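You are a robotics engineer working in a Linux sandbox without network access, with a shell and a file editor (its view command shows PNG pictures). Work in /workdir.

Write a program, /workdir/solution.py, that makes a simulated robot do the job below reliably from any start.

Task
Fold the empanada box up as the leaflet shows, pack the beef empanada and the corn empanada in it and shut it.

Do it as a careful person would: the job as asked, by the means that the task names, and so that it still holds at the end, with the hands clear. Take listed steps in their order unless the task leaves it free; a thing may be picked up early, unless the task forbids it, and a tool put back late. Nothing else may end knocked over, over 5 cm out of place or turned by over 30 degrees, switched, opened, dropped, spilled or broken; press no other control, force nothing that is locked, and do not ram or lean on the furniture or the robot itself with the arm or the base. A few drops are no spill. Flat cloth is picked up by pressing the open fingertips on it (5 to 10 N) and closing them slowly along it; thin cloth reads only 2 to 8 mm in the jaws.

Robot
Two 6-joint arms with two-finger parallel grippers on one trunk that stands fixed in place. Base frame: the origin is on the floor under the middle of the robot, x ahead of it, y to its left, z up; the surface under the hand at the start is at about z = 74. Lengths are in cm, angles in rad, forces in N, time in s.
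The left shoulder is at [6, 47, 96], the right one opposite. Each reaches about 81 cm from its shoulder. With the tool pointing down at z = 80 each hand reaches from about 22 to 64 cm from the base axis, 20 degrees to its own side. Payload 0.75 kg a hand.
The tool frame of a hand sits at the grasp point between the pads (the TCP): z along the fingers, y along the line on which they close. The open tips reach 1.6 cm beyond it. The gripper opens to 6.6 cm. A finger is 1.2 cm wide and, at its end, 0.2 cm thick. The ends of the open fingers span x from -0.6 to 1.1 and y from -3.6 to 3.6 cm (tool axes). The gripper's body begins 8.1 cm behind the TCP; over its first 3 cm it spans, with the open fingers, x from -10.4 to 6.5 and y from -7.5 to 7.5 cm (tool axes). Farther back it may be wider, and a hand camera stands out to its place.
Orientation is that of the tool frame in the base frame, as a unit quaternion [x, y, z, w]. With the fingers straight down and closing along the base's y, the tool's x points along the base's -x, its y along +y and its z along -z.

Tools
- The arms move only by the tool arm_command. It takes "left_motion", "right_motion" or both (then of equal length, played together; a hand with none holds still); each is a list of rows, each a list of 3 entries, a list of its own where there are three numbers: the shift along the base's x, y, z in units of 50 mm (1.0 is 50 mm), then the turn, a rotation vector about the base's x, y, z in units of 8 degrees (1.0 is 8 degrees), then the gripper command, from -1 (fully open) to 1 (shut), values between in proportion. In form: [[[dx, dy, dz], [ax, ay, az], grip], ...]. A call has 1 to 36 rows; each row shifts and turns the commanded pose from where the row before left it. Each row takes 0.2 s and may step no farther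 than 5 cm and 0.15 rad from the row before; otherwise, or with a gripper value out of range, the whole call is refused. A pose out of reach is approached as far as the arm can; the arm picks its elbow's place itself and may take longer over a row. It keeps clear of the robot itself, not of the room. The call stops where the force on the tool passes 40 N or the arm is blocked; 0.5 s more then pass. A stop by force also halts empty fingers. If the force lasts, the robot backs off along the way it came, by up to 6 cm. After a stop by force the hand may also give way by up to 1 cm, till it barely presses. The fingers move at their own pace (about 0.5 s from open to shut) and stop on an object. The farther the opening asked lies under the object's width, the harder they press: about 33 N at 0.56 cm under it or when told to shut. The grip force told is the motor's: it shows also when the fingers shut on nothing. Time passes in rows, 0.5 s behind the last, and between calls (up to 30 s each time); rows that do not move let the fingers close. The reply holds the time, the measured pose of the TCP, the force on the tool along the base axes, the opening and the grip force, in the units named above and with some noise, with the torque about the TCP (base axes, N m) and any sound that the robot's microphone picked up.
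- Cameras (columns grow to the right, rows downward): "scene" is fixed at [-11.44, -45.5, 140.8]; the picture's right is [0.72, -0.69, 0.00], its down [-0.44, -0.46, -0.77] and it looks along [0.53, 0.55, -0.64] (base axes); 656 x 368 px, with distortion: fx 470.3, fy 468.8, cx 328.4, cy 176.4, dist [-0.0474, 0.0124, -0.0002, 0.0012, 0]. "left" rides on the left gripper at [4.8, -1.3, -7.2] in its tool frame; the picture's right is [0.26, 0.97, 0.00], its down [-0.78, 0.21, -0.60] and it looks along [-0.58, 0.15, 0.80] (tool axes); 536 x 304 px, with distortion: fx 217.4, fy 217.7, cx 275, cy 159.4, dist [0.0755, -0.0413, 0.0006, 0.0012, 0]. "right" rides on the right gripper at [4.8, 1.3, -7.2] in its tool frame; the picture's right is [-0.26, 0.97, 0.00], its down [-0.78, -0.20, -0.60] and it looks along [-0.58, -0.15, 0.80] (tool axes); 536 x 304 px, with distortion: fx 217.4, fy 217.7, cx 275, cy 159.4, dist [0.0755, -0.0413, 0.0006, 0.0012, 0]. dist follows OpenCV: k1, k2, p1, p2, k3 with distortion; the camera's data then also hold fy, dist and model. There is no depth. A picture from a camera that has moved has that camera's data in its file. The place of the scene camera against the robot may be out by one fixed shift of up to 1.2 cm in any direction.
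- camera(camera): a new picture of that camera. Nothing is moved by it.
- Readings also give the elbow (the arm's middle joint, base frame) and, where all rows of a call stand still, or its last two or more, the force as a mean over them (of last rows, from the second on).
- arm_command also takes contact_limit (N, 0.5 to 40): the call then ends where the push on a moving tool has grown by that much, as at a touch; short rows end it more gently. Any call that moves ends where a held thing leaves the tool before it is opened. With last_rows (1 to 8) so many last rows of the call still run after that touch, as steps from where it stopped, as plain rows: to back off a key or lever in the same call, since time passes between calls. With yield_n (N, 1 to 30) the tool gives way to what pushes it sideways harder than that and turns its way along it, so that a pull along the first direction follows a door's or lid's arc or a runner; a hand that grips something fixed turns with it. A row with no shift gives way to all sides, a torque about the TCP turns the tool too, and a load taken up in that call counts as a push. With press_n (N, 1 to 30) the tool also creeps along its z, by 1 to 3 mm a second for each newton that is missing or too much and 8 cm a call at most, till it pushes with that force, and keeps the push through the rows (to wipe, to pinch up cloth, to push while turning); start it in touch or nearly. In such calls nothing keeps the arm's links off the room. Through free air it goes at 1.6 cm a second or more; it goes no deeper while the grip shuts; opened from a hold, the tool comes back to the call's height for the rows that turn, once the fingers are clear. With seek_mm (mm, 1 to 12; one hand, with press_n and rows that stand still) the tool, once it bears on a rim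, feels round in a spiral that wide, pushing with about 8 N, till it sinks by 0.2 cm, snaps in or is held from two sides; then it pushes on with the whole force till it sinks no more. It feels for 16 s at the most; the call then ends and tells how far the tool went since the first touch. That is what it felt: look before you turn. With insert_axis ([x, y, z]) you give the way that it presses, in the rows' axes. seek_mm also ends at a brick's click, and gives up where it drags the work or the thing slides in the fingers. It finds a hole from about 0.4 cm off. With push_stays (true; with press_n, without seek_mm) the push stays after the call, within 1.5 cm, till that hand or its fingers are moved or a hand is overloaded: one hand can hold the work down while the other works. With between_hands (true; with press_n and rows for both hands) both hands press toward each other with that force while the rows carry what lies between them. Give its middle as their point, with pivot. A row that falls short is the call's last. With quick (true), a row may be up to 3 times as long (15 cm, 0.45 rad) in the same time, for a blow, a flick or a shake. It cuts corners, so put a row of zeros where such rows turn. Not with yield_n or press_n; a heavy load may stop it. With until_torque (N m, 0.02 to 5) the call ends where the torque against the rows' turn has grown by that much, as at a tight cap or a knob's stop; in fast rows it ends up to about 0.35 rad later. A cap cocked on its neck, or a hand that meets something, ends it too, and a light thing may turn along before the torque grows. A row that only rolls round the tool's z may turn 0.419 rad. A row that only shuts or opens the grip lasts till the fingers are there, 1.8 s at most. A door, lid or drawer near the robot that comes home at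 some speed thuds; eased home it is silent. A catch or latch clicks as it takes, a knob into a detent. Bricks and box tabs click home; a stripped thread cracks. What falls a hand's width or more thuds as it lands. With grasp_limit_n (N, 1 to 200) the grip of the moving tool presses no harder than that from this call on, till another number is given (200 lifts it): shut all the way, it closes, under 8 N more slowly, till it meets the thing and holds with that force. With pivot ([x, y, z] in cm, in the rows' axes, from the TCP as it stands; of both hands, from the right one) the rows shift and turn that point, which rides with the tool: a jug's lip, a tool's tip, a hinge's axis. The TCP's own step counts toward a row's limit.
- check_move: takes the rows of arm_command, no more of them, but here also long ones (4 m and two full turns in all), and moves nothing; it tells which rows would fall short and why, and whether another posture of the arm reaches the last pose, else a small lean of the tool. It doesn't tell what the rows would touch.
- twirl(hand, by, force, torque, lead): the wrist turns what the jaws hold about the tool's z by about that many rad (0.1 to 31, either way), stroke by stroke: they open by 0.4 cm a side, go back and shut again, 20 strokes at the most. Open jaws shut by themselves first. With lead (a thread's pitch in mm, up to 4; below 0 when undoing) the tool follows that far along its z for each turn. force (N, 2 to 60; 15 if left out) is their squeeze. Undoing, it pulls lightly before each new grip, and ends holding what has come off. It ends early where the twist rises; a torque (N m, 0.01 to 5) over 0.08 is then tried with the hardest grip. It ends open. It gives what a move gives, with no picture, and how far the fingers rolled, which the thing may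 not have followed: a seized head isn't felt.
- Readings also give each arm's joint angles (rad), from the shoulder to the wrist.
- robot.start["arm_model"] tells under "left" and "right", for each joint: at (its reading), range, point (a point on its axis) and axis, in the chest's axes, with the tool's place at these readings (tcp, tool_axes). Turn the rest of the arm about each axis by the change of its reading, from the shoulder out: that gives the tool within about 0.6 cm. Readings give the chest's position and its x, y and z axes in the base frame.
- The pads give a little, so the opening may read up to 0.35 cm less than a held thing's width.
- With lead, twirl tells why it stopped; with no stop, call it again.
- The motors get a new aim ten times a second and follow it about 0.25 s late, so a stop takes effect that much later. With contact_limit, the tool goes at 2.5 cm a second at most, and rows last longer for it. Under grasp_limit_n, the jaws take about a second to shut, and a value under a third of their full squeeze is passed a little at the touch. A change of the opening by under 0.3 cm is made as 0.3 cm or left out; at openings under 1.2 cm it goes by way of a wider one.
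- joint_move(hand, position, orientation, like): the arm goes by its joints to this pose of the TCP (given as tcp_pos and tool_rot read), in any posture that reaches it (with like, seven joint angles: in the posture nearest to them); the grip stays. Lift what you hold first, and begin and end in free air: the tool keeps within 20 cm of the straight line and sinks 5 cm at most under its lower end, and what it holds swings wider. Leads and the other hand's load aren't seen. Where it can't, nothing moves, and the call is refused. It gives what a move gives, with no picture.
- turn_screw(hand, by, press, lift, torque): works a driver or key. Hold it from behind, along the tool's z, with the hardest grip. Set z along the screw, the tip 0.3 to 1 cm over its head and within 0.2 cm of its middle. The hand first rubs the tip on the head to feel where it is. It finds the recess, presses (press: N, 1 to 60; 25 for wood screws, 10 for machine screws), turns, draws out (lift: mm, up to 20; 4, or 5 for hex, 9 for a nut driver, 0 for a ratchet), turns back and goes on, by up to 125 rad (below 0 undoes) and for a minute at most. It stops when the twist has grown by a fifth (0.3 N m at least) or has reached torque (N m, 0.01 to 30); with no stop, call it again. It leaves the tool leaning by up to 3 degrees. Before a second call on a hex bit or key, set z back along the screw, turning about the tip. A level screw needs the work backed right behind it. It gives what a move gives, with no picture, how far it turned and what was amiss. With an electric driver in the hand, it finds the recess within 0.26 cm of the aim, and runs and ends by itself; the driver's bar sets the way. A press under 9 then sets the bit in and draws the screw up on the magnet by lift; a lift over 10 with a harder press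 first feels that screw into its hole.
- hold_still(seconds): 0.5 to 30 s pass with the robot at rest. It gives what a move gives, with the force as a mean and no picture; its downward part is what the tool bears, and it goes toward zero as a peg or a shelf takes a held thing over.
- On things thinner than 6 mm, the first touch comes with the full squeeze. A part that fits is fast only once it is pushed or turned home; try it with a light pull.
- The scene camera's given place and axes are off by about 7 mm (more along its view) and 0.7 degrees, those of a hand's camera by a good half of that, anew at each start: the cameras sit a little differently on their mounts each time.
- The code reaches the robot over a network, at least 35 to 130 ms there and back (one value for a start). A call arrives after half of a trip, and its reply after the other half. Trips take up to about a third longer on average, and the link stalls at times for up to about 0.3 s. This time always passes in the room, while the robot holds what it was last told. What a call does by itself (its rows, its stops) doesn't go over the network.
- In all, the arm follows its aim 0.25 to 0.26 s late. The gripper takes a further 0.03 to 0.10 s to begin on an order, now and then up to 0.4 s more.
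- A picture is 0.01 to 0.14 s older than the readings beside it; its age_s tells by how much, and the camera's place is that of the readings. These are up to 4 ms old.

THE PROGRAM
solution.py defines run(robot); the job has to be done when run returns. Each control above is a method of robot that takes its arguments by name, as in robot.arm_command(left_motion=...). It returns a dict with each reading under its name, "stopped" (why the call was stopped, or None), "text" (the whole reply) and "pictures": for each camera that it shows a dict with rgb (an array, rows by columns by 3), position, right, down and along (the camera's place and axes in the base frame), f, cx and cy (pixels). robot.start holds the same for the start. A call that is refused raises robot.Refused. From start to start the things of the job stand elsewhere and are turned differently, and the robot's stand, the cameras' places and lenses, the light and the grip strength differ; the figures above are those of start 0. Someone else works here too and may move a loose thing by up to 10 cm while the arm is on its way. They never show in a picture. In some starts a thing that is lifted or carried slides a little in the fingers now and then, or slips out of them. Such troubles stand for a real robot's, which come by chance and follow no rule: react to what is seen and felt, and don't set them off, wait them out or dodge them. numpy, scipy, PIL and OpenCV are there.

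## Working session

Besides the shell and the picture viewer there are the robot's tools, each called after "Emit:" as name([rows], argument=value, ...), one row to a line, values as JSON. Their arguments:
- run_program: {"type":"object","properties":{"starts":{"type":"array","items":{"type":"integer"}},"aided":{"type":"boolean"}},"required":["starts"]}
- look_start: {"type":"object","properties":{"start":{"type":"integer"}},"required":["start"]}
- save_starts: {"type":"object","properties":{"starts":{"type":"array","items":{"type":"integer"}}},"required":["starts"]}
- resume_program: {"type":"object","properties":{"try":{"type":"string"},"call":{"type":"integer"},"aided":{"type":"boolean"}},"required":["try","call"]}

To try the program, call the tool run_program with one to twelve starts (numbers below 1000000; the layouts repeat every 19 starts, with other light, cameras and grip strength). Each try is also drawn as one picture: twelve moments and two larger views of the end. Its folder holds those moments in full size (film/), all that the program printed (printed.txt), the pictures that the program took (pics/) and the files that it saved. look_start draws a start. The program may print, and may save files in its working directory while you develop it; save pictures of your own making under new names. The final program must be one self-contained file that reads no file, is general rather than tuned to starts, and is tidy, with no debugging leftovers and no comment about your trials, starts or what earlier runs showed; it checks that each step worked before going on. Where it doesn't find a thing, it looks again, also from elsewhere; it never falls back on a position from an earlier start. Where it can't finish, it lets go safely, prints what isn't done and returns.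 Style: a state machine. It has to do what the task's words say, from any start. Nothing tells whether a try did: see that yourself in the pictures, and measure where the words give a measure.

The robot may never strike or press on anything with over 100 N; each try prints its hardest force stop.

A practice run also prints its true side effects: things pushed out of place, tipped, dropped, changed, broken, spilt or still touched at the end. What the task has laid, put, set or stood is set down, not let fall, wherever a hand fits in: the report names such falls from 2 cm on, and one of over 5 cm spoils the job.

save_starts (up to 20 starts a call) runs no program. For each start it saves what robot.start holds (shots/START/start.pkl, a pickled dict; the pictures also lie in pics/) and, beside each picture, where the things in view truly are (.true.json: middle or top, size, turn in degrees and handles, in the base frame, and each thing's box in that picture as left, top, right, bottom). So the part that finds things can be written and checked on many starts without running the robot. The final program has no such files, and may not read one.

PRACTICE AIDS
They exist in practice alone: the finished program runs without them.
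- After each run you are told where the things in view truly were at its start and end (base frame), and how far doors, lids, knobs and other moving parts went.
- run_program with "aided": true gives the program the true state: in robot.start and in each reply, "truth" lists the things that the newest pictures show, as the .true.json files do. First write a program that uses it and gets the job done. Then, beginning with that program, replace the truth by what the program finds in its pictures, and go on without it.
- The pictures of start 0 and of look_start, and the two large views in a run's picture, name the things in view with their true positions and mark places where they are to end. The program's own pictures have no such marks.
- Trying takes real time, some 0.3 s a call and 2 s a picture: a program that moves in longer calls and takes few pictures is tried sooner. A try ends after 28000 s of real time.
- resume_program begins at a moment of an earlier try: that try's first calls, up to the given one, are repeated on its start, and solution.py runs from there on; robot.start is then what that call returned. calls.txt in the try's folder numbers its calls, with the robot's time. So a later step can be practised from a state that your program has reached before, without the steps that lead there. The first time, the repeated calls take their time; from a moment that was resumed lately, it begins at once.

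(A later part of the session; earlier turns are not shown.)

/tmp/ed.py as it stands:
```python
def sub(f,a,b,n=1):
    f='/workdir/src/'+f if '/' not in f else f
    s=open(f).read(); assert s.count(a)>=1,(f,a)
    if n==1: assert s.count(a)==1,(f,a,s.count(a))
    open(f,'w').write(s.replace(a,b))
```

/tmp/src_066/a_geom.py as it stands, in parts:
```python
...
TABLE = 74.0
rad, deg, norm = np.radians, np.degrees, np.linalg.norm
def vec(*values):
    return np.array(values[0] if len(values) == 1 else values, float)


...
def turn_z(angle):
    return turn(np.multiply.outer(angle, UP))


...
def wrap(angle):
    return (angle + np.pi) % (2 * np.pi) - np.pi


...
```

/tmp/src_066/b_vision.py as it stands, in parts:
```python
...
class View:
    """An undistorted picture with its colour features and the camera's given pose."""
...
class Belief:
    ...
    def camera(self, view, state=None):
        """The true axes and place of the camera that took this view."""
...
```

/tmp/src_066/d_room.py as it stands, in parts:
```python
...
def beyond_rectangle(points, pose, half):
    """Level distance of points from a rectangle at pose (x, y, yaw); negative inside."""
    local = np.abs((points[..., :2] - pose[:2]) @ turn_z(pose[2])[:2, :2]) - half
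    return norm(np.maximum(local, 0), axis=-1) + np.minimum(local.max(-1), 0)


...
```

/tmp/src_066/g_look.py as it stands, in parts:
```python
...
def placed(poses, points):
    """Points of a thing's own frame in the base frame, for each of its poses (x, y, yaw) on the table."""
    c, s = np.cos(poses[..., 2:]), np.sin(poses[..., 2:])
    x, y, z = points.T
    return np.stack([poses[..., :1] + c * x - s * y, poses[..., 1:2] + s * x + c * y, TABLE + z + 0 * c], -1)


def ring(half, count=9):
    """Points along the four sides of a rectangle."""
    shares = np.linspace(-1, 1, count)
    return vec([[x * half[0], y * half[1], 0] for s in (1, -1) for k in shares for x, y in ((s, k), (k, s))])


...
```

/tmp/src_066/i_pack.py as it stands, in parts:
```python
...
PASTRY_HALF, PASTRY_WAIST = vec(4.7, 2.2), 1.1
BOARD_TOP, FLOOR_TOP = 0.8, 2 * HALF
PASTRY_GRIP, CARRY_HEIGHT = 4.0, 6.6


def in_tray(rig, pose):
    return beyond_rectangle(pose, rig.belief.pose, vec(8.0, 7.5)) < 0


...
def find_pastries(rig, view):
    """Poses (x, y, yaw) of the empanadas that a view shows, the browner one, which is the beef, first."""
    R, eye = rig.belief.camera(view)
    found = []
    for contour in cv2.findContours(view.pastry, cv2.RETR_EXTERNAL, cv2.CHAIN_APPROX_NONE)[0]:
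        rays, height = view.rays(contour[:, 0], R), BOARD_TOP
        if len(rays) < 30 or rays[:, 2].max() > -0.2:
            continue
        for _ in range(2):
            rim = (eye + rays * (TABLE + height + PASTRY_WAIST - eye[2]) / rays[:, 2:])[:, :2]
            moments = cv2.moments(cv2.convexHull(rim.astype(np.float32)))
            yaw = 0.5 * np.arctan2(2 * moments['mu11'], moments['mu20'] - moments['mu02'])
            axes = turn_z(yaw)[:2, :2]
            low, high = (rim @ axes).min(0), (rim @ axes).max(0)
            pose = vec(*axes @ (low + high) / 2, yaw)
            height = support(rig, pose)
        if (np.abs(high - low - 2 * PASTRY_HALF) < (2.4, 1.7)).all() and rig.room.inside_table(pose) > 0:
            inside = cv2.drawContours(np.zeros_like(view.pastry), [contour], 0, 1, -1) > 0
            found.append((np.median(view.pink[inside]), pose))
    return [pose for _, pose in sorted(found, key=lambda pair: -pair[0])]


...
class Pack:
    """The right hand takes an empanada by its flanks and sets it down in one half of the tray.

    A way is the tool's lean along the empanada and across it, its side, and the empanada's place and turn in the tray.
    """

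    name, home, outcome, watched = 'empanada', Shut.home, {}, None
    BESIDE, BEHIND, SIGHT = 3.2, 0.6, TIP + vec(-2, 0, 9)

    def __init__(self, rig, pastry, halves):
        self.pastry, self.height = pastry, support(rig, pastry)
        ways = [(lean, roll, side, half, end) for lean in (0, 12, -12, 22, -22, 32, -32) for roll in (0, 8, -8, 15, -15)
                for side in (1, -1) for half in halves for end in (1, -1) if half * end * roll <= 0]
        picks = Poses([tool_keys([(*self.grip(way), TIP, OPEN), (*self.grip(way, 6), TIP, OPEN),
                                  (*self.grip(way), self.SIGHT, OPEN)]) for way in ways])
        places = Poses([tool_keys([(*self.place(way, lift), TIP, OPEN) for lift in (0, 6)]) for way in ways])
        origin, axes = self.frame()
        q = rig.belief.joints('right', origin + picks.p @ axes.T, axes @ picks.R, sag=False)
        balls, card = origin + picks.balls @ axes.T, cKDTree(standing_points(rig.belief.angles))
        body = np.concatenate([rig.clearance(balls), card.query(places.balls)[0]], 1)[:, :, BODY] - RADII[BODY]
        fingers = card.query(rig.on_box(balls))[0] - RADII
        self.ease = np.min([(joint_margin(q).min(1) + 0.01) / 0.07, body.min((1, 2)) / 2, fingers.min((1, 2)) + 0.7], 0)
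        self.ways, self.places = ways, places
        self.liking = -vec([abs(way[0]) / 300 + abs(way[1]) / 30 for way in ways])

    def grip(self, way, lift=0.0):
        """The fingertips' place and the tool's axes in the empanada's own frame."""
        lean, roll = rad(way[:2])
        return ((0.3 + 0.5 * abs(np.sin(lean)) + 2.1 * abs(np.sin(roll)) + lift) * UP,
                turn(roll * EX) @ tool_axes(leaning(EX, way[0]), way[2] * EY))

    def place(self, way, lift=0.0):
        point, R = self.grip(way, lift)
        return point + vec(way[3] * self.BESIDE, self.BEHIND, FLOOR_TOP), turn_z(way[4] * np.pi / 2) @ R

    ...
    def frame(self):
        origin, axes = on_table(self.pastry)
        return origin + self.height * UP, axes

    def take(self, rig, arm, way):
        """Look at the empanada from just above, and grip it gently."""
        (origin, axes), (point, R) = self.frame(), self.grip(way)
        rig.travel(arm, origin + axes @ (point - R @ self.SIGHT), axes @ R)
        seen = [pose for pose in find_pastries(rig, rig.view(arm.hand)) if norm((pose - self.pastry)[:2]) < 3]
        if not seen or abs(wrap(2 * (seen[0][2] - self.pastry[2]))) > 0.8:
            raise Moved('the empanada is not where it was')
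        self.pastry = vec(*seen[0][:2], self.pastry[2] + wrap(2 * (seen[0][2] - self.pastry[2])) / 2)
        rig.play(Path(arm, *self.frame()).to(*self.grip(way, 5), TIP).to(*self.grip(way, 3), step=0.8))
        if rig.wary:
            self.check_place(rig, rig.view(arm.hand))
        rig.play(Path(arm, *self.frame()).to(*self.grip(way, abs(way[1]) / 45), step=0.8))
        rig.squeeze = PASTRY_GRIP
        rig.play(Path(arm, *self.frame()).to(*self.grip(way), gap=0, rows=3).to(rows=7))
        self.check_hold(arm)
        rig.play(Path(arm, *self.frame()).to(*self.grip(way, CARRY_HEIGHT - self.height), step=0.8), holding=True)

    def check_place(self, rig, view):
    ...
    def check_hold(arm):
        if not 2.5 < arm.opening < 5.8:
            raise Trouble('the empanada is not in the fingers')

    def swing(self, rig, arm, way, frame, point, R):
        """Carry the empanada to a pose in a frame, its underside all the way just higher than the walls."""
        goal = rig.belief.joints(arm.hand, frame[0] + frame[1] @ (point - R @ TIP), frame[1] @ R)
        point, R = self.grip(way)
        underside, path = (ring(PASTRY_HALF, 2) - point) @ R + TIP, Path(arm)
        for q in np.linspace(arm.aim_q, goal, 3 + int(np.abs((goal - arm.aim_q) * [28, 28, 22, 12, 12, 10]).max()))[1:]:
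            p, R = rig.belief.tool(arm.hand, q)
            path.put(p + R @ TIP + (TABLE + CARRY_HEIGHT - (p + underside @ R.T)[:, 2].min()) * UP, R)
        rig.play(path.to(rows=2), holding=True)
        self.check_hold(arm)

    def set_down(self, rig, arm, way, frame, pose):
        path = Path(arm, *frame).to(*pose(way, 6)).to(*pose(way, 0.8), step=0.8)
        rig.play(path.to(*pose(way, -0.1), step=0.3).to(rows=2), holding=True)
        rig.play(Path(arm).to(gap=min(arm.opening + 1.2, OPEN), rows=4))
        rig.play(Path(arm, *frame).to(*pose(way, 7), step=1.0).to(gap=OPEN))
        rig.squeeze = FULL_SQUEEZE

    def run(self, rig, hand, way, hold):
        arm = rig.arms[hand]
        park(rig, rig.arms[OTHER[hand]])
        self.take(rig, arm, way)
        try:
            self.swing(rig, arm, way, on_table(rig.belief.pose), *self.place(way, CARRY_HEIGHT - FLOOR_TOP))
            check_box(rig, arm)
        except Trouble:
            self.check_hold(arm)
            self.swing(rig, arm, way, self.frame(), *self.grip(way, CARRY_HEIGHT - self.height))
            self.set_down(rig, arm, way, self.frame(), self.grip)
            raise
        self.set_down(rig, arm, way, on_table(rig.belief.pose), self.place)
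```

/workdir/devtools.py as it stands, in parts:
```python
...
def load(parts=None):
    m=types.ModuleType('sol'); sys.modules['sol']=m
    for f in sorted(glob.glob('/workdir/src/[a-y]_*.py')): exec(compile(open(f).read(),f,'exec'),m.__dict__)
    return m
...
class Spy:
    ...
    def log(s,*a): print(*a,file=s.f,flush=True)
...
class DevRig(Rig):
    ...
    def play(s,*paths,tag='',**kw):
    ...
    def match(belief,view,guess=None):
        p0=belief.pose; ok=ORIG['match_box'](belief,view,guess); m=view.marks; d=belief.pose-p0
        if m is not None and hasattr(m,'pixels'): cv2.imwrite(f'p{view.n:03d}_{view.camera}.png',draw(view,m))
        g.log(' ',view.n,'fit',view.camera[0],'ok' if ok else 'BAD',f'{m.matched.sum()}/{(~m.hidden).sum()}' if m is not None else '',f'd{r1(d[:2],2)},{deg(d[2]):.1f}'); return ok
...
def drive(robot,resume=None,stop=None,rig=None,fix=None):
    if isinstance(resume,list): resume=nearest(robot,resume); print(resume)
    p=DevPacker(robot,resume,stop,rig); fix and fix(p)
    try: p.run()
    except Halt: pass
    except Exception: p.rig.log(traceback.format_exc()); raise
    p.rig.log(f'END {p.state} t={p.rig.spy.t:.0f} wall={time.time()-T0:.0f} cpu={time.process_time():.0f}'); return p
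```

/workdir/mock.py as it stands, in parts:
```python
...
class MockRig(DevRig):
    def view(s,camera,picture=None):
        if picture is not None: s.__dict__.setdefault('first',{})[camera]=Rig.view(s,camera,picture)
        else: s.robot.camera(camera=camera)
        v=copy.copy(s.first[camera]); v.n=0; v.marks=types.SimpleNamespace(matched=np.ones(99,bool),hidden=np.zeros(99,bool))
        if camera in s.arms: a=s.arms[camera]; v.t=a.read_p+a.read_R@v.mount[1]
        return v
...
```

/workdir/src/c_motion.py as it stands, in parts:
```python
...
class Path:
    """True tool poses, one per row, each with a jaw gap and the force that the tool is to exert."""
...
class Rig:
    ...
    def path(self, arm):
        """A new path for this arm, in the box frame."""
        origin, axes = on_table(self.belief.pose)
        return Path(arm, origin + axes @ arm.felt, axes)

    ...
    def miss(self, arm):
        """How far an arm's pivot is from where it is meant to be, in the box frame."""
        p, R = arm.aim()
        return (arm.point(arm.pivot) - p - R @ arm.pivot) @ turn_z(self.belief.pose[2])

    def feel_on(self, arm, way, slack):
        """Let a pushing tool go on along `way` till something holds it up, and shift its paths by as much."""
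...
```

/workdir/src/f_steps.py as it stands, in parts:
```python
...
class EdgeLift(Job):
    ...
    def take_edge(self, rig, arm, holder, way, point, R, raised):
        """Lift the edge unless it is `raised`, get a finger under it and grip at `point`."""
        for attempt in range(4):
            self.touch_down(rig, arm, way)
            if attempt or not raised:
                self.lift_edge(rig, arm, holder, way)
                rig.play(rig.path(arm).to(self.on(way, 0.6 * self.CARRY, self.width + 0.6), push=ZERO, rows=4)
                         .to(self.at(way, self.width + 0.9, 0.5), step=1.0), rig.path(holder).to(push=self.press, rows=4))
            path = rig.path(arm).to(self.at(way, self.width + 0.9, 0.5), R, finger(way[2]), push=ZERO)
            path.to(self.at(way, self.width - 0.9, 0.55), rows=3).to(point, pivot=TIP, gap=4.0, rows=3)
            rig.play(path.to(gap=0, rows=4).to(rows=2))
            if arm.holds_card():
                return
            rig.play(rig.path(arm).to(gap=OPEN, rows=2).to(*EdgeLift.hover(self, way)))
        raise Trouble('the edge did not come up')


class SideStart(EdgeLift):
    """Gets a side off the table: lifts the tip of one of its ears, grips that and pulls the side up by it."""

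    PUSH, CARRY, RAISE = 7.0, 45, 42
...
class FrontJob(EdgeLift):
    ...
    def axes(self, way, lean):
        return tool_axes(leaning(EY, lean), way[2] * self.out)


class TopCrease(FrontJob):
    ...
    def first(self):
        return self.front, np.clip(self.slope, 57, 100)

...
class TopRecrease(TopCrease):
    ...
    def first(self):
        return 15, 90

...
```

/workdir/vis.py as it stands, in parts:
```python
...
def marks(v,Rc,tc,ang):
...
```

```bash
cd /workdir && for n in 11 15 17; do echo "## $n"; grep -n -B7 -A12 '^!! .*Moved the box' runs/071_start$n/log.txt | grep -E "CHECK_BOX|fit|INSPECT|!!|JOB" | cut -c1-170; done | head -90
```

```text
## 11
254-  266 fit l ok 196/292 d[-0.2, -0.07],0.3
255-  267 fit s BAD 152/277 d[0.0, 0.0],0.0
256-267 INSPECT err[-0.7, 0.1],-0.6 T~69(63) I~0(10) S+~83(76) | 34.4,25.2,171  cpu1
258-  270 fit l BAD 20/44 d[0.0, 0.0],0.0
259-  271 fit s BAD 69/159 d[0.0, 0.0],0.0
260-271 CHECK_BOX err[-0.7, 0.1],-0.6 T~69(63) I~0(10) S+~83(76) | 34.4,25.2,171  cpu0
261:!! front: Moved the box is not where it was @ front lid do choose choose move move_box call check_box
264-  275 fit l BAD 176/316 d[0.0, 0.0],0.0
265-  276 fit s BAD 146/254 d[0.0, 0.0],0.0
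266-  275 fit l BAD 177/317 d[0.0, 0.0],0.0
267-  276 fit s BAD 144/248 d[0.0, 0.0],0.0
268-  275 fit l BAD 176/316 d[0.0, 0.0],0.0
269-  276 fit s BAD 146/254 d[0.0, 0.0],0.0
270-  278 fit l ok 207/242 d[-0.01, 0.02],0.1
271-278 INSPECT err[-0.7, 0.1],-0.5 T~70(63) I~0(10) S+~83(76) | 34.4,25.2,171  cpu4
273-  280 fit l ok 128/142 d[0.06, 0.03],-0.1
432-  431 fit s ok 94/151 d[-0.07, -0.02],0.1
433-431 INSPECT err[-0.4, 0.6],0.1  | 35.4,21.2,162  cpu8
435-JOB WingPinch wing- 1.00 right 1 hold ([-0.0, 2.1], 5) at [35.0, 21.8],162 cpu0
436-  435 fit l ok 29/30 d[-0.31, -0.34],0.3
437-  436 fit s BAD 122/216 d[0.0, 0.0],0.0
438-436 CHECK_BOX err[-0.7, 0.2],0.4  | 35.4,21.2,162  cpu0
439:!! wings: Moved the box is not where it was @ wings do run call check_box
442-  441 fit r ok 212/249 d[0.38, 0.48],-0.3
443-  442 fit s ok 106/156 d[-0.1, -0.1],0.1
444-  441 fit r ok 212/250 d[0.34, 0.41],-0.3
445-  442 fit s ok 107/138 d[-0.08, -0.07],0.1
446-442 INSPECT err[-0.5, 0.6],0.2  | 35.4,21.2,162  cpu7
447-JOB WingPinch wing- 1.00 right 1 hold ([-0.0, 2.1], 5) at [34.9, 21.8],162 cpu0
448-  446 fit l ok 31/31 d[-0.23, -0.34],0.1
449-  447 fit s BAD 130/222 d[0.0, 0.0],0.0
450-447 CHECK_BOX err[-0.7, 0.2],0.4  | 35.4,21.2,162  cpu0
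## 15
195-  212 fit l ok 202/299 d[-0.25, -0.14],-0.6
196-  213 fit s BAD 155/313 d[0.0, 0.0],0.0
197-213 INSPECT err[-0.7, -0.5],0.0  | 30.9,21.1,-180  cpu1
198-JOB TopCrease top 0.63 left (0, 0, 1, 22) hold ([0.0, 5.0], 40) at [30.2, 20.6],-180 cpu6
199-  216 fit r ok 30/47 d[0.16, 0.06],0.1
200-  217 fit s BAD 80/205 d[0.0, 0.0],0.0
201-217 CHECK_BOX err[-0.5, -0.5],0.1  | 30.9,21.1,-180  cpu0
202:!! front: Moved the box is not where it was @ front do run call check_box
205-  221 fit l ok 149/190 d[-0.16, -0.09],0.1
206-  222 fit s BAD 171/311 d[0.0, 0.0],0.0
207-222 INSPECT err[-0.7, -0.6],0.2  | 30.9,21.1,-180  cpu4
208-JOB TopCrease top 0.62 left (0, 0, 1, 22) hold ([0.0, 5.0], 40) at [30.2, 20.5],-180 cpu0
209-  225 fit r ok 34/45 d[0.14, 0.1],0.1
210-  226 fit s BAD 83/203 d[0.0, 0.0],0.0
211-226 CHECK_BOX err[-0.5, -0.5],0.2  | 30.9,21.1,-180  cpu0
232-  250 fit s BAD 106/184 d[0.0, 0.0],0.0
233-250 INSPECT err[-0.3, -0.5],-2.0 F~15(11) I~6(12) S+~84(76) S-~81(74) | 31.1,21.2,-179  cpu4
235-JOB FrontRoll front 0.64 left (0, 0, 1, 38) hold ([-2.0, 5.0], 40) at [30.8, 20.7],-181 cpu0
236-  253 fit r BAD 19/32 d[0.0, 0.0],0.0
237-  254 fit s BAD 86/242 d[0.0, 0.0],0.0
238-254 CHECK_BOX err[-0.3, -0.5],-2.0 F~15(11) I~6(12) S+~84(76) S-~81(74) | 31.1,21.2,-179  cpu0
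239:!! front: Moved the box is not where it was @ front do run call check_box
242-  258 fit l ok 158/224 d[0.0, -0.06],0.1
243-  259 fit s BAD 100/174 d[0.0, 0.0],0.0
244-259 INSPECT err[-0.3, -0.6],-1.9 I~6(12) S+~84(76) S-~81(74) | 31.1,21.2,-179  cpu4
245-JOB FrontRoll front 0.64 left (0, 0, 1, 38) hold ([-2.0, 5.0], 40) at [30.8, 20.6],-181 cpu0
246-  262 fit r ok 25/32 d[0.17, -0.07],0.4
247-  263 fit s BAD 91/243 d[0.0, 0.0],0.0
248-263 CHECK_BOX err[-0.1, -0.6],-1.5 I~6(12) S+~84(76) S-~81(74) | 31.1,21.2,-179  cpu0
279-298 INSPECT err[-0.5, -0.7],-0.1  | 31.1,21.0,-180  cpu2
282-JOB LidLift lid 1.00 right (0, 0, -1, 22) hold ([-0.0, -0.8], -18) at [30.6, 20.3],-180 cpu0
283-  300 fit l ok 35/46 d[-0.16, 0.08],0.5
284-  301 fit s BAD 63/223 d[0.0, 0.0],0.0
285-301 CHECK_BOX err[-0.6, -0.7],0.5  | 31.1,21.0,-180  cpu0
286:!! lid: Moved the box is not where it was @ lid do run call check_box
289-  305 fit l ok 182/218 d[-0.08, 0.04],-0.2
290-  306 fit s BAD 111/232 d[0.0, 0.0],0.0
291-  305 fit l ok 184/220 d[-0.09, 0.04],-0.2
292-  306 fit s BAD 110/234 d[0.0, 0.0],0.0
293-306 INSPECT err[-0.7, -0.6],0.2  | 31.1,21.0,-180  cpu9
294-JOB LidLift lid 1.00 right (0, 0, -1, 22) hold ([-0.0, -0.8], -18) at [30.4, 20.4],-180 cpu0
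295-  308 fit l ok 34/47 d[0.01, -0.04],0.0
296-  309 fit s BAD 68/221 d[0.0, 0.0],0.0
297-309 CHECK_BOX err[-0.7, -0.7],0.3  | 31.1,21.0,-180  cpu0
322-331 INSPECT err[-0.5, -0.5],-0.5  | 31.1,21.1,-179  cpu29
325-JOB WingTwist wing- 1.00 right (33, -1) hold ([-0.0, 2.1], 5) at [30.6, 20.6],-179 cpu0
326-  335 fit l BAD 10/28 d[0.0, 0.0],0.0
327-  336 fit s BAD 99/210 d[0.0, 0.0],0.0
328-336 CHECK_BOX err[-0.5, -0.5],-0.5  | 31.1,21.1,-179  cpu0
329:!! wings: Moved the box is not where it was @ wings do run call check_box
332-  341 fit r ok 234/329 d[-0.03, 0.18],-0.2
333-  342 fit s BAD 77/193 d[0.0, 0.0],0.0
334-  341 fit r ok 276/343 d[-0.09, -0.02],-0.1
335-  342 fit s BAD 74/188 d[0.0, 0.0],0.0
336-342 INSPECT err[-0.6, -0.5],-0.6  | 31.1,21.1,-179  cpu9
337-JOB WingTwist wing- 1.00 right (33, -1) hold ([-0.0, 2.1], 5) at [30.5, 20.6],-180 cpu0
```

```bash
cd /workdir && sed -n '/^def match_box/,/^def scan_hinges/p' src/g_look.py | head -60; sed -n '/^def inspect/,/^def survey/p' src/g_look.py; python3 - <<'E'
import cv2,numpy as np
fs=['runs/071_start15/p216_right.png','runs/071_start15/p217_scene.png','runs/071_start15/p300_left.png','runs/071_start15/p301_scene.png','runs/071_start11/p435_left.png','runs/071_start11/p436_scene.png']
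ims=[cv2.resize(cv2.imread(f),(760,428),interpolation=cv2.INTER_CUBIC) for f in fs]
cv2.imwrite('v/a.png',np.vstack([np.hstack(ims[i:i+2]) for i in range(0,len(ims),2)]))
E
```

```text
def match_box(belief, view, guess=None):
    """Fit the box model to a view, from the believed pose or from a guess; absorbs a good fit and tells so."""
    R, t, jacobian, before = belief.prediction(view)
    start = None
    if guess is not None:
        (axes, eye), (origin, turned) = belief.camera(view), on_table(guess)
        start = np.concatenate([(eye - origin) @ turned - t, rotvec(turned.T @ axes @ R.T), np.zeros(COUNT)])
    fit = fit_box(view, R, t, belief.angles, before, start)
    if fit is None:
        return False
    change, after, view.marks = fit
    matched, shown = view.marks.matched.sum(), (~view.marks.hidden).sum()
    good = matched >= max(20, 0.6 * shown) and change @ np.linalg.solve(before, change) < 60
    if good:
        belief.absorb(jacobian, before, change, after)
    return good


def find_box(belief, views, centre, spans):
    """Search the views for the box round a pose; the belief with the box there, or None if the model fits nowhere."""
    halves = [vec(0, 0, 0), vec(0, 0, np.pi)] if spans[2] > 1.5 else [ZERO]
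    guesses = [(*locate_box(belief, view, centre + half, spans), view) for view in views for half in halves]
    for pose, _, view in sorted(guesses, key=lambda guess: -guess[1]):
        trial = copy.deepcopy(belief)
        trial.expect_box(*pose, 3, 0.12)
        if match_box(trial, view) and view.marks.matched.sum() > 45:
            return trial
    return None


def resemblance(view, R, t, angles):
    """How well the box with these hinge angles explains a view from R, t (box frame), by its area and its edges."""
    covered = np.zeros(view.pale.shape, np.uint8)
    for outline, axes, shift in zip(OUTLINE, *panel_frames(angles)):
        pixels = view.project(np.insert(outline, 2, HALF, 1) @ axes.T + shift, R, t)[0]
        cv2.fillConvexPoly(covered, (8 * pixels).round().astype(np.int32), 1, shift=3)
    area = (view.pale * view.backdrop - view.table)[covered > 0].sum() * (norm(t) / view.focal[0])**2
    marks = Marks(view, R, t, angles)
    if len(marks.kind) == 0:
        return 0.6 * area
    marks.search(4)
    edges = marks.weight * np.exp(-(marks.offset / 3)**2) - 0.25 * ~marks.hidden
    return 0.6 * area + edges[marks.kind != CREASE].sum() * min(1, 40 / norm(t))


def scan_hinges(belief, views, names):
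def inspect(rig, names=()):
    """Bring the box's pose and these hinges up to date; what is not as expected is looked at again."""
    belief, names, views = rig.belief, list(names), []
    belief.loosen_box(0.8, 0.04)
    for look in range(4):
        views.append(look_at_hinges(rig, names, views))
        if look % 2 == 0:
            views.append(rig.view('scene'))
        found = explain(belief, views, names)
        if found is None:
            moved = find_box(belief, views[-2:], *((belief.pose, (14, 14, 0.7)) if look < 2 else ANYWHERE))
            if moved is not None:
                belief.expect_box(*moved.pose, 0.8, 0.04)
                found = explain(belief, views, names)
        if found is not None and (look > 0 or np.abs(found.angles - belief.angles).max() < rad(9)):
            belief.take_over(found)
            return
    raise Lost('the box was not found')


def check_box(rig, arm, close_look=True):
    """See that the box is still there just before a hand touches it, and refine its pose by that hand's camera."""
    before, amiss = rig.belief.pose, False
    rig.belief.loosen_box(0.4, 0.02)
    for camera in (arm.hand, 'scene') if close_look else ['scene']:
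        view = rig.view(camera)
        if not match_box(rig.belief, view):
            amiss |= view.marks is not None and (~view.marks.hidden).sum() > 35
        elif norm((rig.belief.pose - before) * [1, 1, 15]) > 2.0:
            raise Moved('the box has shifted')
        elif view.marks.matched.sum() > 35:
            return
    if amiss and rig.wary:
        raise Moved('the box is not where it was')


def calibrate(rig, arm, count):
    """Look at the box in several different postures, which tells the arm's errors; returns the views."""
    origin, axes = on_table(rig.belief.pose)
    middle = origin + 6 * axes[:, 1]
    nearer = middle + 9 * axes[:, 1] * np.sign((shoulder(arm.hand) - middle) @ axes[:, 1])
    p, R, q = (np.concatenate(part) for part in zip(*(viewpoints(rig, arm, spot, (27, 34)) for spot in (middle, nearer))))
    views, tried, weights = [], [arm.q], vec(1, 1, 1, 1.5, 1.5, 0.6)
    while len(views) < count and len(tried) <= count + 3 and len(q):
        view = look_from_best(rig, arm, p, R, -cdist(q * weights, vec(tried) * weights).min(1))
        tried.append(arm.q)
        if match_box(rig.belief, view) or match_box(
                rig.belief, view, locate_box(rig.belief, view, rig.belief.pose, (7, 7, 0.25))[0]):
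            views.append(view)
    return views


def map_room(rig, views):
    board, board_score = locate_board(rig.belief, views)
    leaflet, leaflet_score = locate_leaflet(rig.belief, views)
    rig.room.board = board if board_score > 0.5 else None
    rig.room.leaflet = leaflet if leaflet_score > 0.5 else None
    rig.room.table = locate_table(rig.belief, views)


def survey(rig):
```

View /workdir/v/a.png

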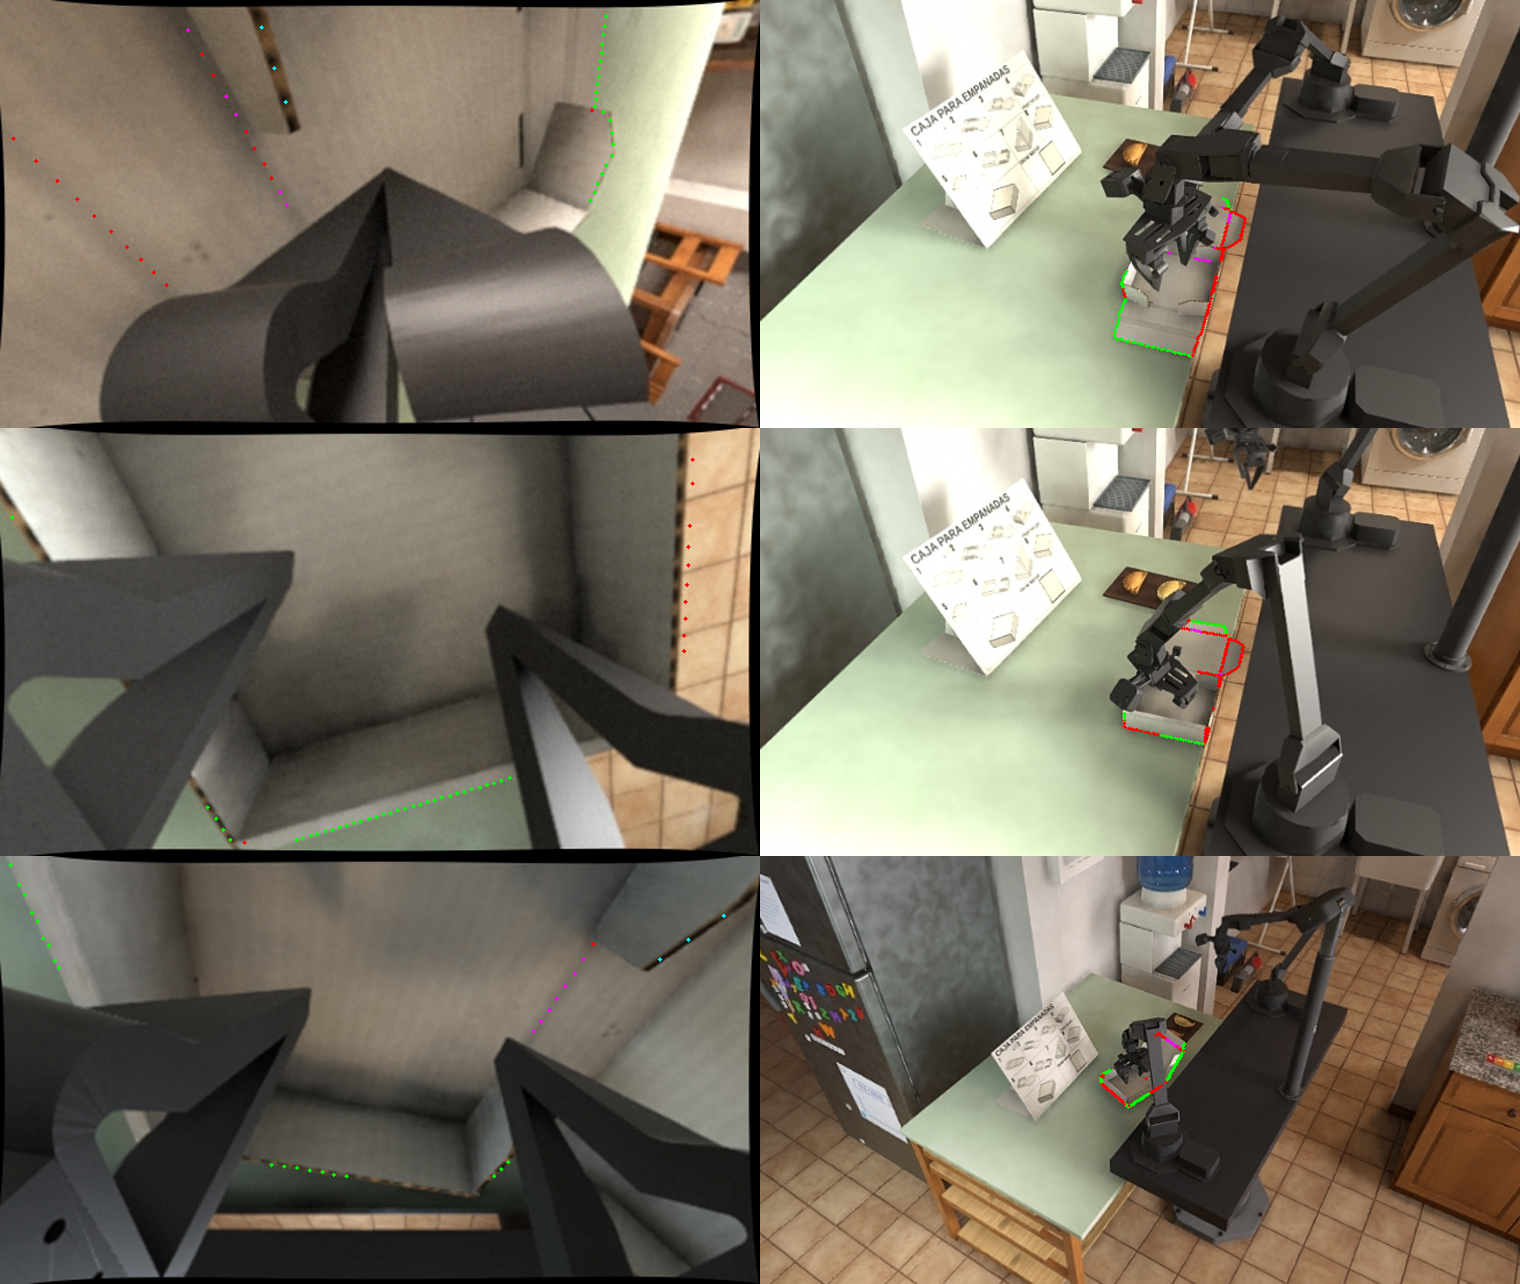

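```bash
cd /workdir && cp -r src /tmp/src_071 && sed -n '/^def beyond_rectangle/,/^def /p' src/*.py | head -12; sed -n 138,182p src/a_geom.py; cat > /tmp/t1.py <<'E'
import sys,glob,pickle,re
sys.path.insert(0,'/workdir')
from devtools import *
class G: pass
out=[]
for d in sorted(glob.glob('/workdir/runs/071_*'))+sorted(glob.glob('/workdir/runs/066_*')):
    ns=[int(m[1]) for l in open(d+'/log.txt') for m in [re.match(r'\s+(\d+) pastries \[\(',l)] if m]
    for n in ns:
        f=f'{d}/v{n:03d}_right.pkl'
        if not os.path.exists(f): continue
        D=pickle.load(open(f,'rb')); v=View(D['pic']); v.camera='right'; v.joints=D['joints']; v.mount=D['mount']
        g=G(); g.belief=D['belief']; g.room=D['room']
        R,eye=g.belief.camera(v)
        for contour in cv2.findContours(v.pastry, cv2.RETR_EXTERNAL, cv2.CHAIN_APPROX_NONE)[0]:
            rays=v.rays(contour[:,0],R)
            if len(rays)<30 or rays[:,2].max()>-0.2: continue
            rim=(eye+rays*(TABLE+0.8+1.1-eye[2])/rays[:,2:])[:,:2]
            m=cv2.moments(cv2.convexHull(rim.astype(np.float32)))
            if m['m00']<1: continue
            yaw=0.5*np.arctan2(2*m['mu11'],m['mu20']-m['mu02']); axes=turn_z(yaw)[:2,:2]
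            low,high=(rim@axes).min(0),(rim@axes).max(0)
            if not (np.abs(high-low-2*PASTRY_HALF)<(2.4,1.7)).all(): continue
            c=axes@(low+high)/2
            off=(vec(m['m10'],m['m01'])/m['m00']-c)@axes[:,1]
            T=[t for k,t in D['T'].items() if k.endswith('empanada') and norm(c-t['centre'][:2])<2]
            if T: out.append((off*np.cos(yaw-rad(T[0]['yaw'])),(c-T[0]['centre'][:2])@turn_z(rad(T[0]['yaw']))[:2,:2],deg(wrap(2*(yaw-rad(T[0]['yaw'])))/2),norm(eye[:2]-c)/(eye[2]-75),eye[2]-75))
o=vec([x[0] for x in out]); print(len(o),np.percentile(o,[0,2,10,50,90,98,100]).round(2))
e=vec([x[1] for x in out]); print(e.mean(0),e.std(0))
E
python3 /tmp/t1.py
```

```text
def beyond_rectangle(points, pose, half):
    """Level distance of points from a rectangle at pose (x, y, yaw); negative inside."""
    local = np.abs((points[..., :2] - pose[:2]) @ turn_z(pose[2])[:2, :2]) - half
    return norm(np.maximum(local, 0), axis=-1) + np.minimum(local.max(-1), 0)


def card_points(angles):
# Panels that come in pairs end in '+' or '-', by the sign of their x.

HALF = 0.15


def both_halves(half):
    return half + [(-x, y) for x, y in half[::-1]]


def blank_panels():
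    """Each panel's parent, a point of its hinge, the way out from the hinge, and its flat outline."""
    panels = {
        'floor': (None, (0, 0), (0, 0), both_halves([(8.15, -7.65), (8.15, 7.65)])),
        'front': ('floor', (0, -7.65), (0, -1), both_halves([(8.15, -12.15), (8.15, -7.65)])),
        'top': ('front', (0, -12.15), (0, -1), both_halves([(7.8, -12.85), (7.8, -12.15)])),
        'inner': ('top', (0, -12.85), (0, -1), both_halves([(7.53, -17.17), (7.8, -12.85)])),
        'back': ('floor', (0, 7.65), (0, 1), both_halves([(8.15, 7.65), (8.15, 12.15)])),
        'lid': ('back', (0, 12.15), (0, 1), both_halves([(7.72, 12.15), (7.72, 26.45)])),
        'flap': ('lid', (0, 26.45), (0, 1), both_halves([(7.12, 26.45), (5.97, 30.03)]))}
    for s, end in ((1, '+'), (-1, '-')):
        pairs = {
            'side': ('floor', (8.15, 0), (1, 0), [(8.15, -7.32), (12.62, -7.32), (12.62, 7.32), (8.15, 7.32)]),
            'front ear': ('side' + end, (10.4, -7.32), (0, -1),
                          [(8.35, -7.32), (8.35, -13.14), (11.4, -13.14), (12.4, -11.3), (12.4, -7.32)]),
            'back ear': ('side' + end, (10.4, 7.32), (0, 1),
                         [(8.35, 7.32), (12.45, 7.32), (12.45, 10.5), (11.4, 12.4), (8.35, 12.4)]),
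            'wing': ('lid', (7.72, 20.5), (1, 0), [(7.72, 12.58), (9.45, 13.65), (10.55, 15.15),
                                                   (11.37, 16.75), (11.37, 24.25), (7.72, 25.75)])}
        for name, (parent, hinge, out, outline) in pairs.items():
            panels[name + end] = (parent, (s * hinge[0], hinge[1]), (s * out[0], out[1]),
                                  [(s * x, y) for x, y in outline[::s]])
    return panels


PANELS = blank_panels()
NAMES = list(PANELS)
INDEX = {name: i for i, name in enumerate(NAMES)}
COUNT = len(NAMES)
PARENT = [INDEX.get(PANELS[name][0], -1) for name in NAMES]
HINGE = vec([[*PANELS[name][1], HALF] for name in NAMES])
OUT = vec([[*PANELS[name][2], 0] for name in NAMES])
AXIS = np.cross(OUT, UP)
OUTLINE = [vec(PANELS[name][3]) for name in NAMES]
WIDTH = vec([((OUTLINE[i] - HINGE[i, :2]) @ OUT[i, :2]).max() for i in range(COUNT)])

154 [-0.38 -0.36 -0.34 -0.3  -0.17 -0.07  0.02]
[ 0.12562356 -0.14113009] [0.4912613  0.37035013]
```

```bash
cd /workdir && cat > /tmp/e1.py <<'E'
import sys; sys.path.insert(0,'/tmp')
from ed import sub
sub('g_look.py',"elif view.marks.matched.sum() > 35:","elif view.marks.matched.sum() > 27:")
sub('i_pack.py',"""PASTRY_GRIP, CARRY_HEIGHT = 4.0, 6.6
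""","""TRAY_HALF = vec(8.0, 7.5)
PASTRY_GRIP, OVER_BOARD, OVER_WALLS = 4.0, 4.4, 6.3
""")
sub('i_pack.py',"""rig.belief.pose, vec(8.0, 7.5)) < 0
""","""rig.belief.pose, TRAY_HALF) < 0


def carry_height(rig, points):
    \"\"\"How high above the table the underside of an empanada is carried, which is no higher than need be.\"\"\"
    return np.interp(beyond_rectangle(points, rig.belief.pose, TRAY_HALF).min(), (3.5, 7.5), (OVER_WALLS, OVER_BOARD))
""")
sub('i_pack.py','''    """Poses (x, y, yaw) of the empanadas that a view shows, the browner one, which is the beef, first."""''',
'''    """Poses (x, y, yaw) of the empanadas in a view, each with its crimped rim toward its y; the browner beef first."""''')
sub('i_pack.py',"""            pose = vec(*axes @ (low + high) / 2, yaw)
""","""            bulk = vec(moments['m10'], moments['m01']) @ axes[:, 1] - moments['m00'] * (low + high)[1] / 2
            pose = vec(*axes @ (low + high) / 2, yaw + np.pi * (bulk > 0))
""")
sub('i_pack.py',"""    A way is the tool's lean along the empanada and across it, its side, and the empanada's place and turn in the tray.
    \"\"\"
""","""    A way is the tool's lean along the empanada and across it, its side, and the empanada's place and turn in the tray.
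    A lean across that lifts a finger over the low rim holds worst.
    \"\"\"
""")
sub('i_pack.py',"BESIDE, BEHIND, SIGHT = 3.2, 0.6, TIP + vec(-2, 0, 9)","BESIDE, BEHIND, CLEAR, SIGHT = 3.2, 0.6, 0.15, TIP + vec(-2, 0, 9)")
sub('i_pack.py',"abs(way[0]) / 300 + abs(way[1]) / 30 for way in ways])","abs(way[0]) / 300 + abs(way[1]) / 30 + 0.25 * (way[1] > 0) for way in ways])")
sub('i_pack.py',"return ((0.3 + 0.5 * abs","return ((self.CLEAR + 0.5 * abs")
sub('i_pack.py',"""        rig.play(Path(arm, *self.frame()).to(*self.grip(way, abs(way[1]) / 45), step=0.8))
        rig.squeeze = PASTRY_GRIP
        rig.play(Path(arm, *self.frame()).to(*self.grip(way), gap=0, rows=3).to(rows=7))
        self.check_hold(arm)
        rig.play(Path(arm, *self.frame()).to(*self.grip(way, CARRY_HEIGHT - self.height), step=0.8), holding=True)
""","""        self.touch_down(rig, arm, way)
        rig.squeeze = PASTRY_GRIP
        rig.play(Path(arm, *self.frame()).to(*self.grip(way), gap=0, rows=3).to(rows=7))
        self.check_hold(arm)
        lift = carry_height(rig, placed(self.pastry, ring(PASTRY_HALF, 2))) - self.height
        rig.play(Path(arm, *self.frame()).to(*self.grip(way, lift), step=0.8), holding=True)

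    def touch_down(self, rig, arm, way):
        \"\"\"Feel with the open fingertips for the level that the empanada lies on, so that they take its low rim too.\"\"\"
        opened = abs(way[1]) / 45  # the lower finger of a leaning hand sinks as it opens
        rig.play(Path(arm, *self.frame()).to(*self.grip(way, opened + 0.7), step=0.8).to(rows=2))
        trail = rig.miss(arm)[2]
        rig.play(Path(arm, *self.frame()).to(*self.grip(way, opened - self.CLEAR), push=-6 * UP, step=0.25).to(rows=1))
        rig.feel_on(arm, -UP, -trail)
        self.height += np.clip(arm.felt[2] + rig.miss(arm)[2] - trail, -1.0, 0.6)
        rig.play(Path(arm, *self.frame()).to(*self.grip(way, opened), push=ZERO, rows=2))
""")
sub('i_pack.py','''its underside all the way just higher than the walls."""''','''its underside at the carrying height."""''')
sub('i_pack.py',"""            path.put(p + R @ TIP + (TABLE + CARRY_HEIGHT - (p + underside @ R.T)[:, 2].min()) * UP, R)
""","""            points = p + underside @ R.T
            path.put(p + R @ TIP + (TABLE + carry_height(rig, points) - points[:, 2].min()) * UP, R)
""")
sub('i_pack.py',"path = Path(arm, *frame).to(*pose(way, 6)).to(*pose(way, 0.8), step=0.8)","path = Path(arm, *frame).to(*pose(way, OVER_WALLS - FLOOR_TOP)).to(*pose(way, 0.8), step=0.8)")
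sub('i_pack.py',"self.place(way, CARRY_HEIGHT - FLOOR_TOP))","self.place(way, OVER_WALLS - FLOOR_TOP))")
sub('i_pack.py',"self.grip(way, CARRY_HEIGHT - self.height))","self.grip(way, OVER_WALLS - self.height))")
E
python3 /tmp/e1.py && grep -n "def ring" -A6 src/*.py && grep -n "def placed" -A4 src/*.py && grep -n "CARRY_HEIGHT" src/*.py mock.py; grep -n "pastr" mock.py | head; grep -n "^== .* pack" runs/071_start18/log.txt runs/071_start11/log.txt | cut -c1-60
```

```text
src/g_look.py:17:def ring(half, count=9):
src/g_look.py-18-    """Points along the four sides of a rectangle."""
src/g_look.py-19-    shares = np.linspace(-1, 1, count)
src/g_look.py-20-    return vec([[x * half[0], y * half[1], 0] for s in (1, -1) for k in shares for x, y in ((s, k), (k, s))])
src/g_look.py-21-
src/g_look.py-22-
src/g_look.py-23-def locate(belief, views, inside, outside, material, centre, spans):
src/g_look.py:10:def placed(poses, points):
src/g_look.py-11-    """Points of a thing's own frame in the base frame, for each of its poses (x, y, yaw) on the table."""
src/g_look.py-12-    c, s = np.cos(poses[..., 2:]), np.sin(poses[..., 2:])
src/g_look.py-13-    x, y, z = points.T
src/g_look.py-14-    return np.stack([poses[..., :1] + c * x - s * y, poses[..., 1:2] + s * x + c * y, TABLE + z + 0 * c], -1)
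41:        if pose==s.place: m.loose=[p for p in m.loose if norm((p-s.pastry)[:2])>1]; m.packed.append(vec(way[3]*3.2,0.6,0))
43:    ORIG['find_pastries']=lambda rig,v:m.loose+[vec(*placed(rig.belief.pose,p[None])[0,:2],rig.belief.pose[2]+np.pi/2) for p in m.packed]; Pack.set_down=down; Pack.check_place=lambda *a:0
runs/071_start18/log.txt:609:== 584 pack t=1812 wall=3268 cp
runs/071_start18/log.txt:622:== 600 pack t=1845 wall=3307 cp
runs/071_start18/log.txt:640:== 623 pack t=1891 wall=3358 cp
runs/071_start18/log.txt:658:== 645 pack t=1937 wall=3409 cp
runs/071_start18/log.txt:678:== 668 pack t=1990 wall=3485 cp
runs/071_start18/log.txt:691:== 683 pack t=2023 wall=3523 cp
runs/071_start18/log.txt:710:== 705 pack t=2071 wall=3590 cp
runs/071_start11/log.txt:523:== 523 pack t=1721 wall=3186 cp
runs/071_start11/log.txt:538:== 539 pack t=1761 wall=3241 cp
runs/071_start11/log.txt:551:== 555 pack t=1799 wall=3281 cp
runs/071_start11/log.txt:568:== 576 pack t=1842 wall=3330 cp
runs/071_start11/log.txt:585:== 597 pack t=1883 wall=3376 cp
runs/071_start11/log.txt:604:== 619 pack t=1930 wall=3445 cp
```

```bash
cd /workdir && sed -i 's/ring(PASTRY_HALF, 2)/ring(PASTRY_HALF, 3)/g' src/i_pack.py; sed -n '583,586p' runs/071_start18/calls.txt | cut -c1-160; cat > solution.py <<'E'
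import sys; sys.path.insert(0,'/workdir')
from devtools import *
def run(robot): drive(robot,resume=[('071_start18',584),('071_start11',539)],stop=lambda p:sum(p.troubles.values())>=4 or p.state=='shut')
E
timeout 280 python3 mock.py 18 2>&1 | tail -8 | cut -c1-200
```

```text
583 1812.1 s camera
584 1812.3 s camera
585 1819.0 s arm_command
586 1822.1 s arm_command
18 done 1220s 550c 119p cpu48 M Sir0.9 M Sir0.8 M Fol0.9 M Fol0.8 Eal1.0 Eal1.0 Eal1.0 M Eal1.0 M Tol0.6 Frl0.6 Lir0.9 Wir1.0 Wir1.0 M Wir1.0 Wir1.0 M Flr1.0 M Bal1.0 Par1.0 Par1.0 Shl1.0
```

Emit:
resume_program(try="071_start18", call=584, aided=true)

```text
start 18: the program ran to its end; ended at 1955 s after 74 calls; force stops 1, the hardest at 41 N; side effects: none; picture: runs/072_start18/film.png
truly, at the start (base frame, cm): empanada box middle [38.2, 20.7, 74.1], turned -20.0 degrees; beef empanada middle [32.7, -26.9, 76.1], turned 78.0 degrees; empanada box inside top [38.3, 20.9, 74.3], turned -20.0 degrees; corn empanada middle [42.2, -30.1, 76.1], turned 63.0 degrees; serving board middle [37.4, -28.5, 74.4], turned 71.0 degrees; empanada box front wall middle [34.8, 11.4, 74.1], turned to -0.0 degrees (shut 90.0, open 0.0); empanada box left front ear middle [25.0, 14.7, 74.1], turned to -0.0 degrees (shut 90.0, open 0.0); empanada box wall top middle [33.9, 8.9, 74.1], turned to -0.0 degrees (shut 90.0, open 0.0); empanada box left side middle [28.4, 24.3, 74.1], turned to 0.0 degrees (shut 90.0, open 0.0); empanada box inner wall middle [33.1, 6.5, 74.1], turned to 0.0 degrees (shut 90.0, open 0.0); empanada box right front ear middle [44.5, 7.6, 74.1], turned to -0.0 degrees (shut 90.0, open 0.0); empanada box right side middle [48.0, 17.1, 74.1], turned to 0.0 degrees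 (shut 90.0, open 0.0); empanada box back wall middle [41.6, 30.0, 74.1], turned to -0.0 degrees (shut 90.0, open 0.0); empanada box left back ear middle [31.9, 33.5, 74.1], turned to 0.0 degrees (shut 90.0, open 0.0); empanada box right back ear middle [51.4, 26.4, 74.1], turned to 0.0 degrees (shut 90.0, open 0.0); empanada box lid middle [44.9, 38.8, 74.1], turned to 0.0 degrees (shut 90.0, open 0.0)
truly, at the end (base frame, cm): empanada box middle [35.1, 9.2, 74.1], turned -3.0 degrees; beef empanada middle [31.9, 10.0, 75.6], turned 87.0 degrees; empanada box inside top [35.1, 9.4, 74.3], turned -3.0 degrees; corn empanada middle [38.5, 9.9, 75.6], turned 80.0 degrees; empanada box lid flap middle [35.7, 21.5, 92.8], turned to 32.9 degrees (shut 90.0, open 0.0); empanada box wall top middle [34.7, 1.9, 78.7], turned to 81.5 degrees (shut 90.0, open 0.0); empanada box right lid wing middle [43.1, 19.3, 84.6], turned to 96.2 degrees (shut 90.0, open 0.0); empanada box lid middle [35.7, 21.3, 84.1], turned to 42.7 degrees (shut 90.0, open 0.0); empanada box left lid wing middle [28.1, 20.0, 84.6], turned to 96.7 degrees (shut 90.0, open 0.0); empanada box inner wall middle [34.7, 2.3, 76.5], turned to 97.5 degrees (shut 90.0, open 0.0); empanada box front wall middle [34.7, 1.5, 76.4], turned to 89.4 degrees (shut 90.0, open 0.0); empanada box right side middle [43.3, 8.8, 76.4], turned to 88.7 degrees (shut 90.0, open 0.0); empanada box left side middle [26.9, 9.6, 76.4], turned to 89.5 degrees (shut 90.0, open 0.0); empanada box right back ear middle [41.1, 16.3, 76.4], turned to 89.3 degrees (shut 90.0, open 0.0); empanada box left back ear middle [29.9, 16.8, 76.4], turned to 89.6 degrees (shut 90.0, open 0.0); empanada box back wall middle [35.6, 18.6, 75.6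], turned to 39.6 degrees (shut 90.0, open 0.0)
truly, parts that move: empanada box front wall turns from 90 (shut) to 0 (open) degrees: -0 at the start, -0.7 to 90.5 on the way, 89.4 at the end; empanada box left front ear turns from 90 (shut) to 0 (open) degrees: -0 at the start, -2 to 121.9 on the way, 89.6 at the end; empanada box wall top turns from 90 (shut) to 0 (open) degrees: -0 at the start, -0.4 to 106.2 on the way, 81.5 at the end; empanada box left side turns from 90 (shut) to 0 (open) degrees: 0 at the start, 0 to 135.5 on the way, 89.5 at the end; empanada box inner wall turns from 90 (shut) to 0 (open) degrees: 0 at the start, 0 to 108.5 on the way, 97.5 at the end; empanada box right front ear turns from 90 (shut) to 0 (open) degrees: -0 at the start, -3.9 to 122.7 on the way, 89.6 at the end; empanada box right side turns from 90 (shut) to 0 (open) degrees: 0 at the start, 0 to 137.5 on the way, 88.7 at the end; empanada box back wall turns from 90 (shut) to 0 (open) degrees: -0 at the start, -1.8 to 85 on the way, 39.6 at the end
('071_start18', 584)
pack: stopped in row 5 (right hand): the held thing left the tool; the commanded pose is now the measured one
```

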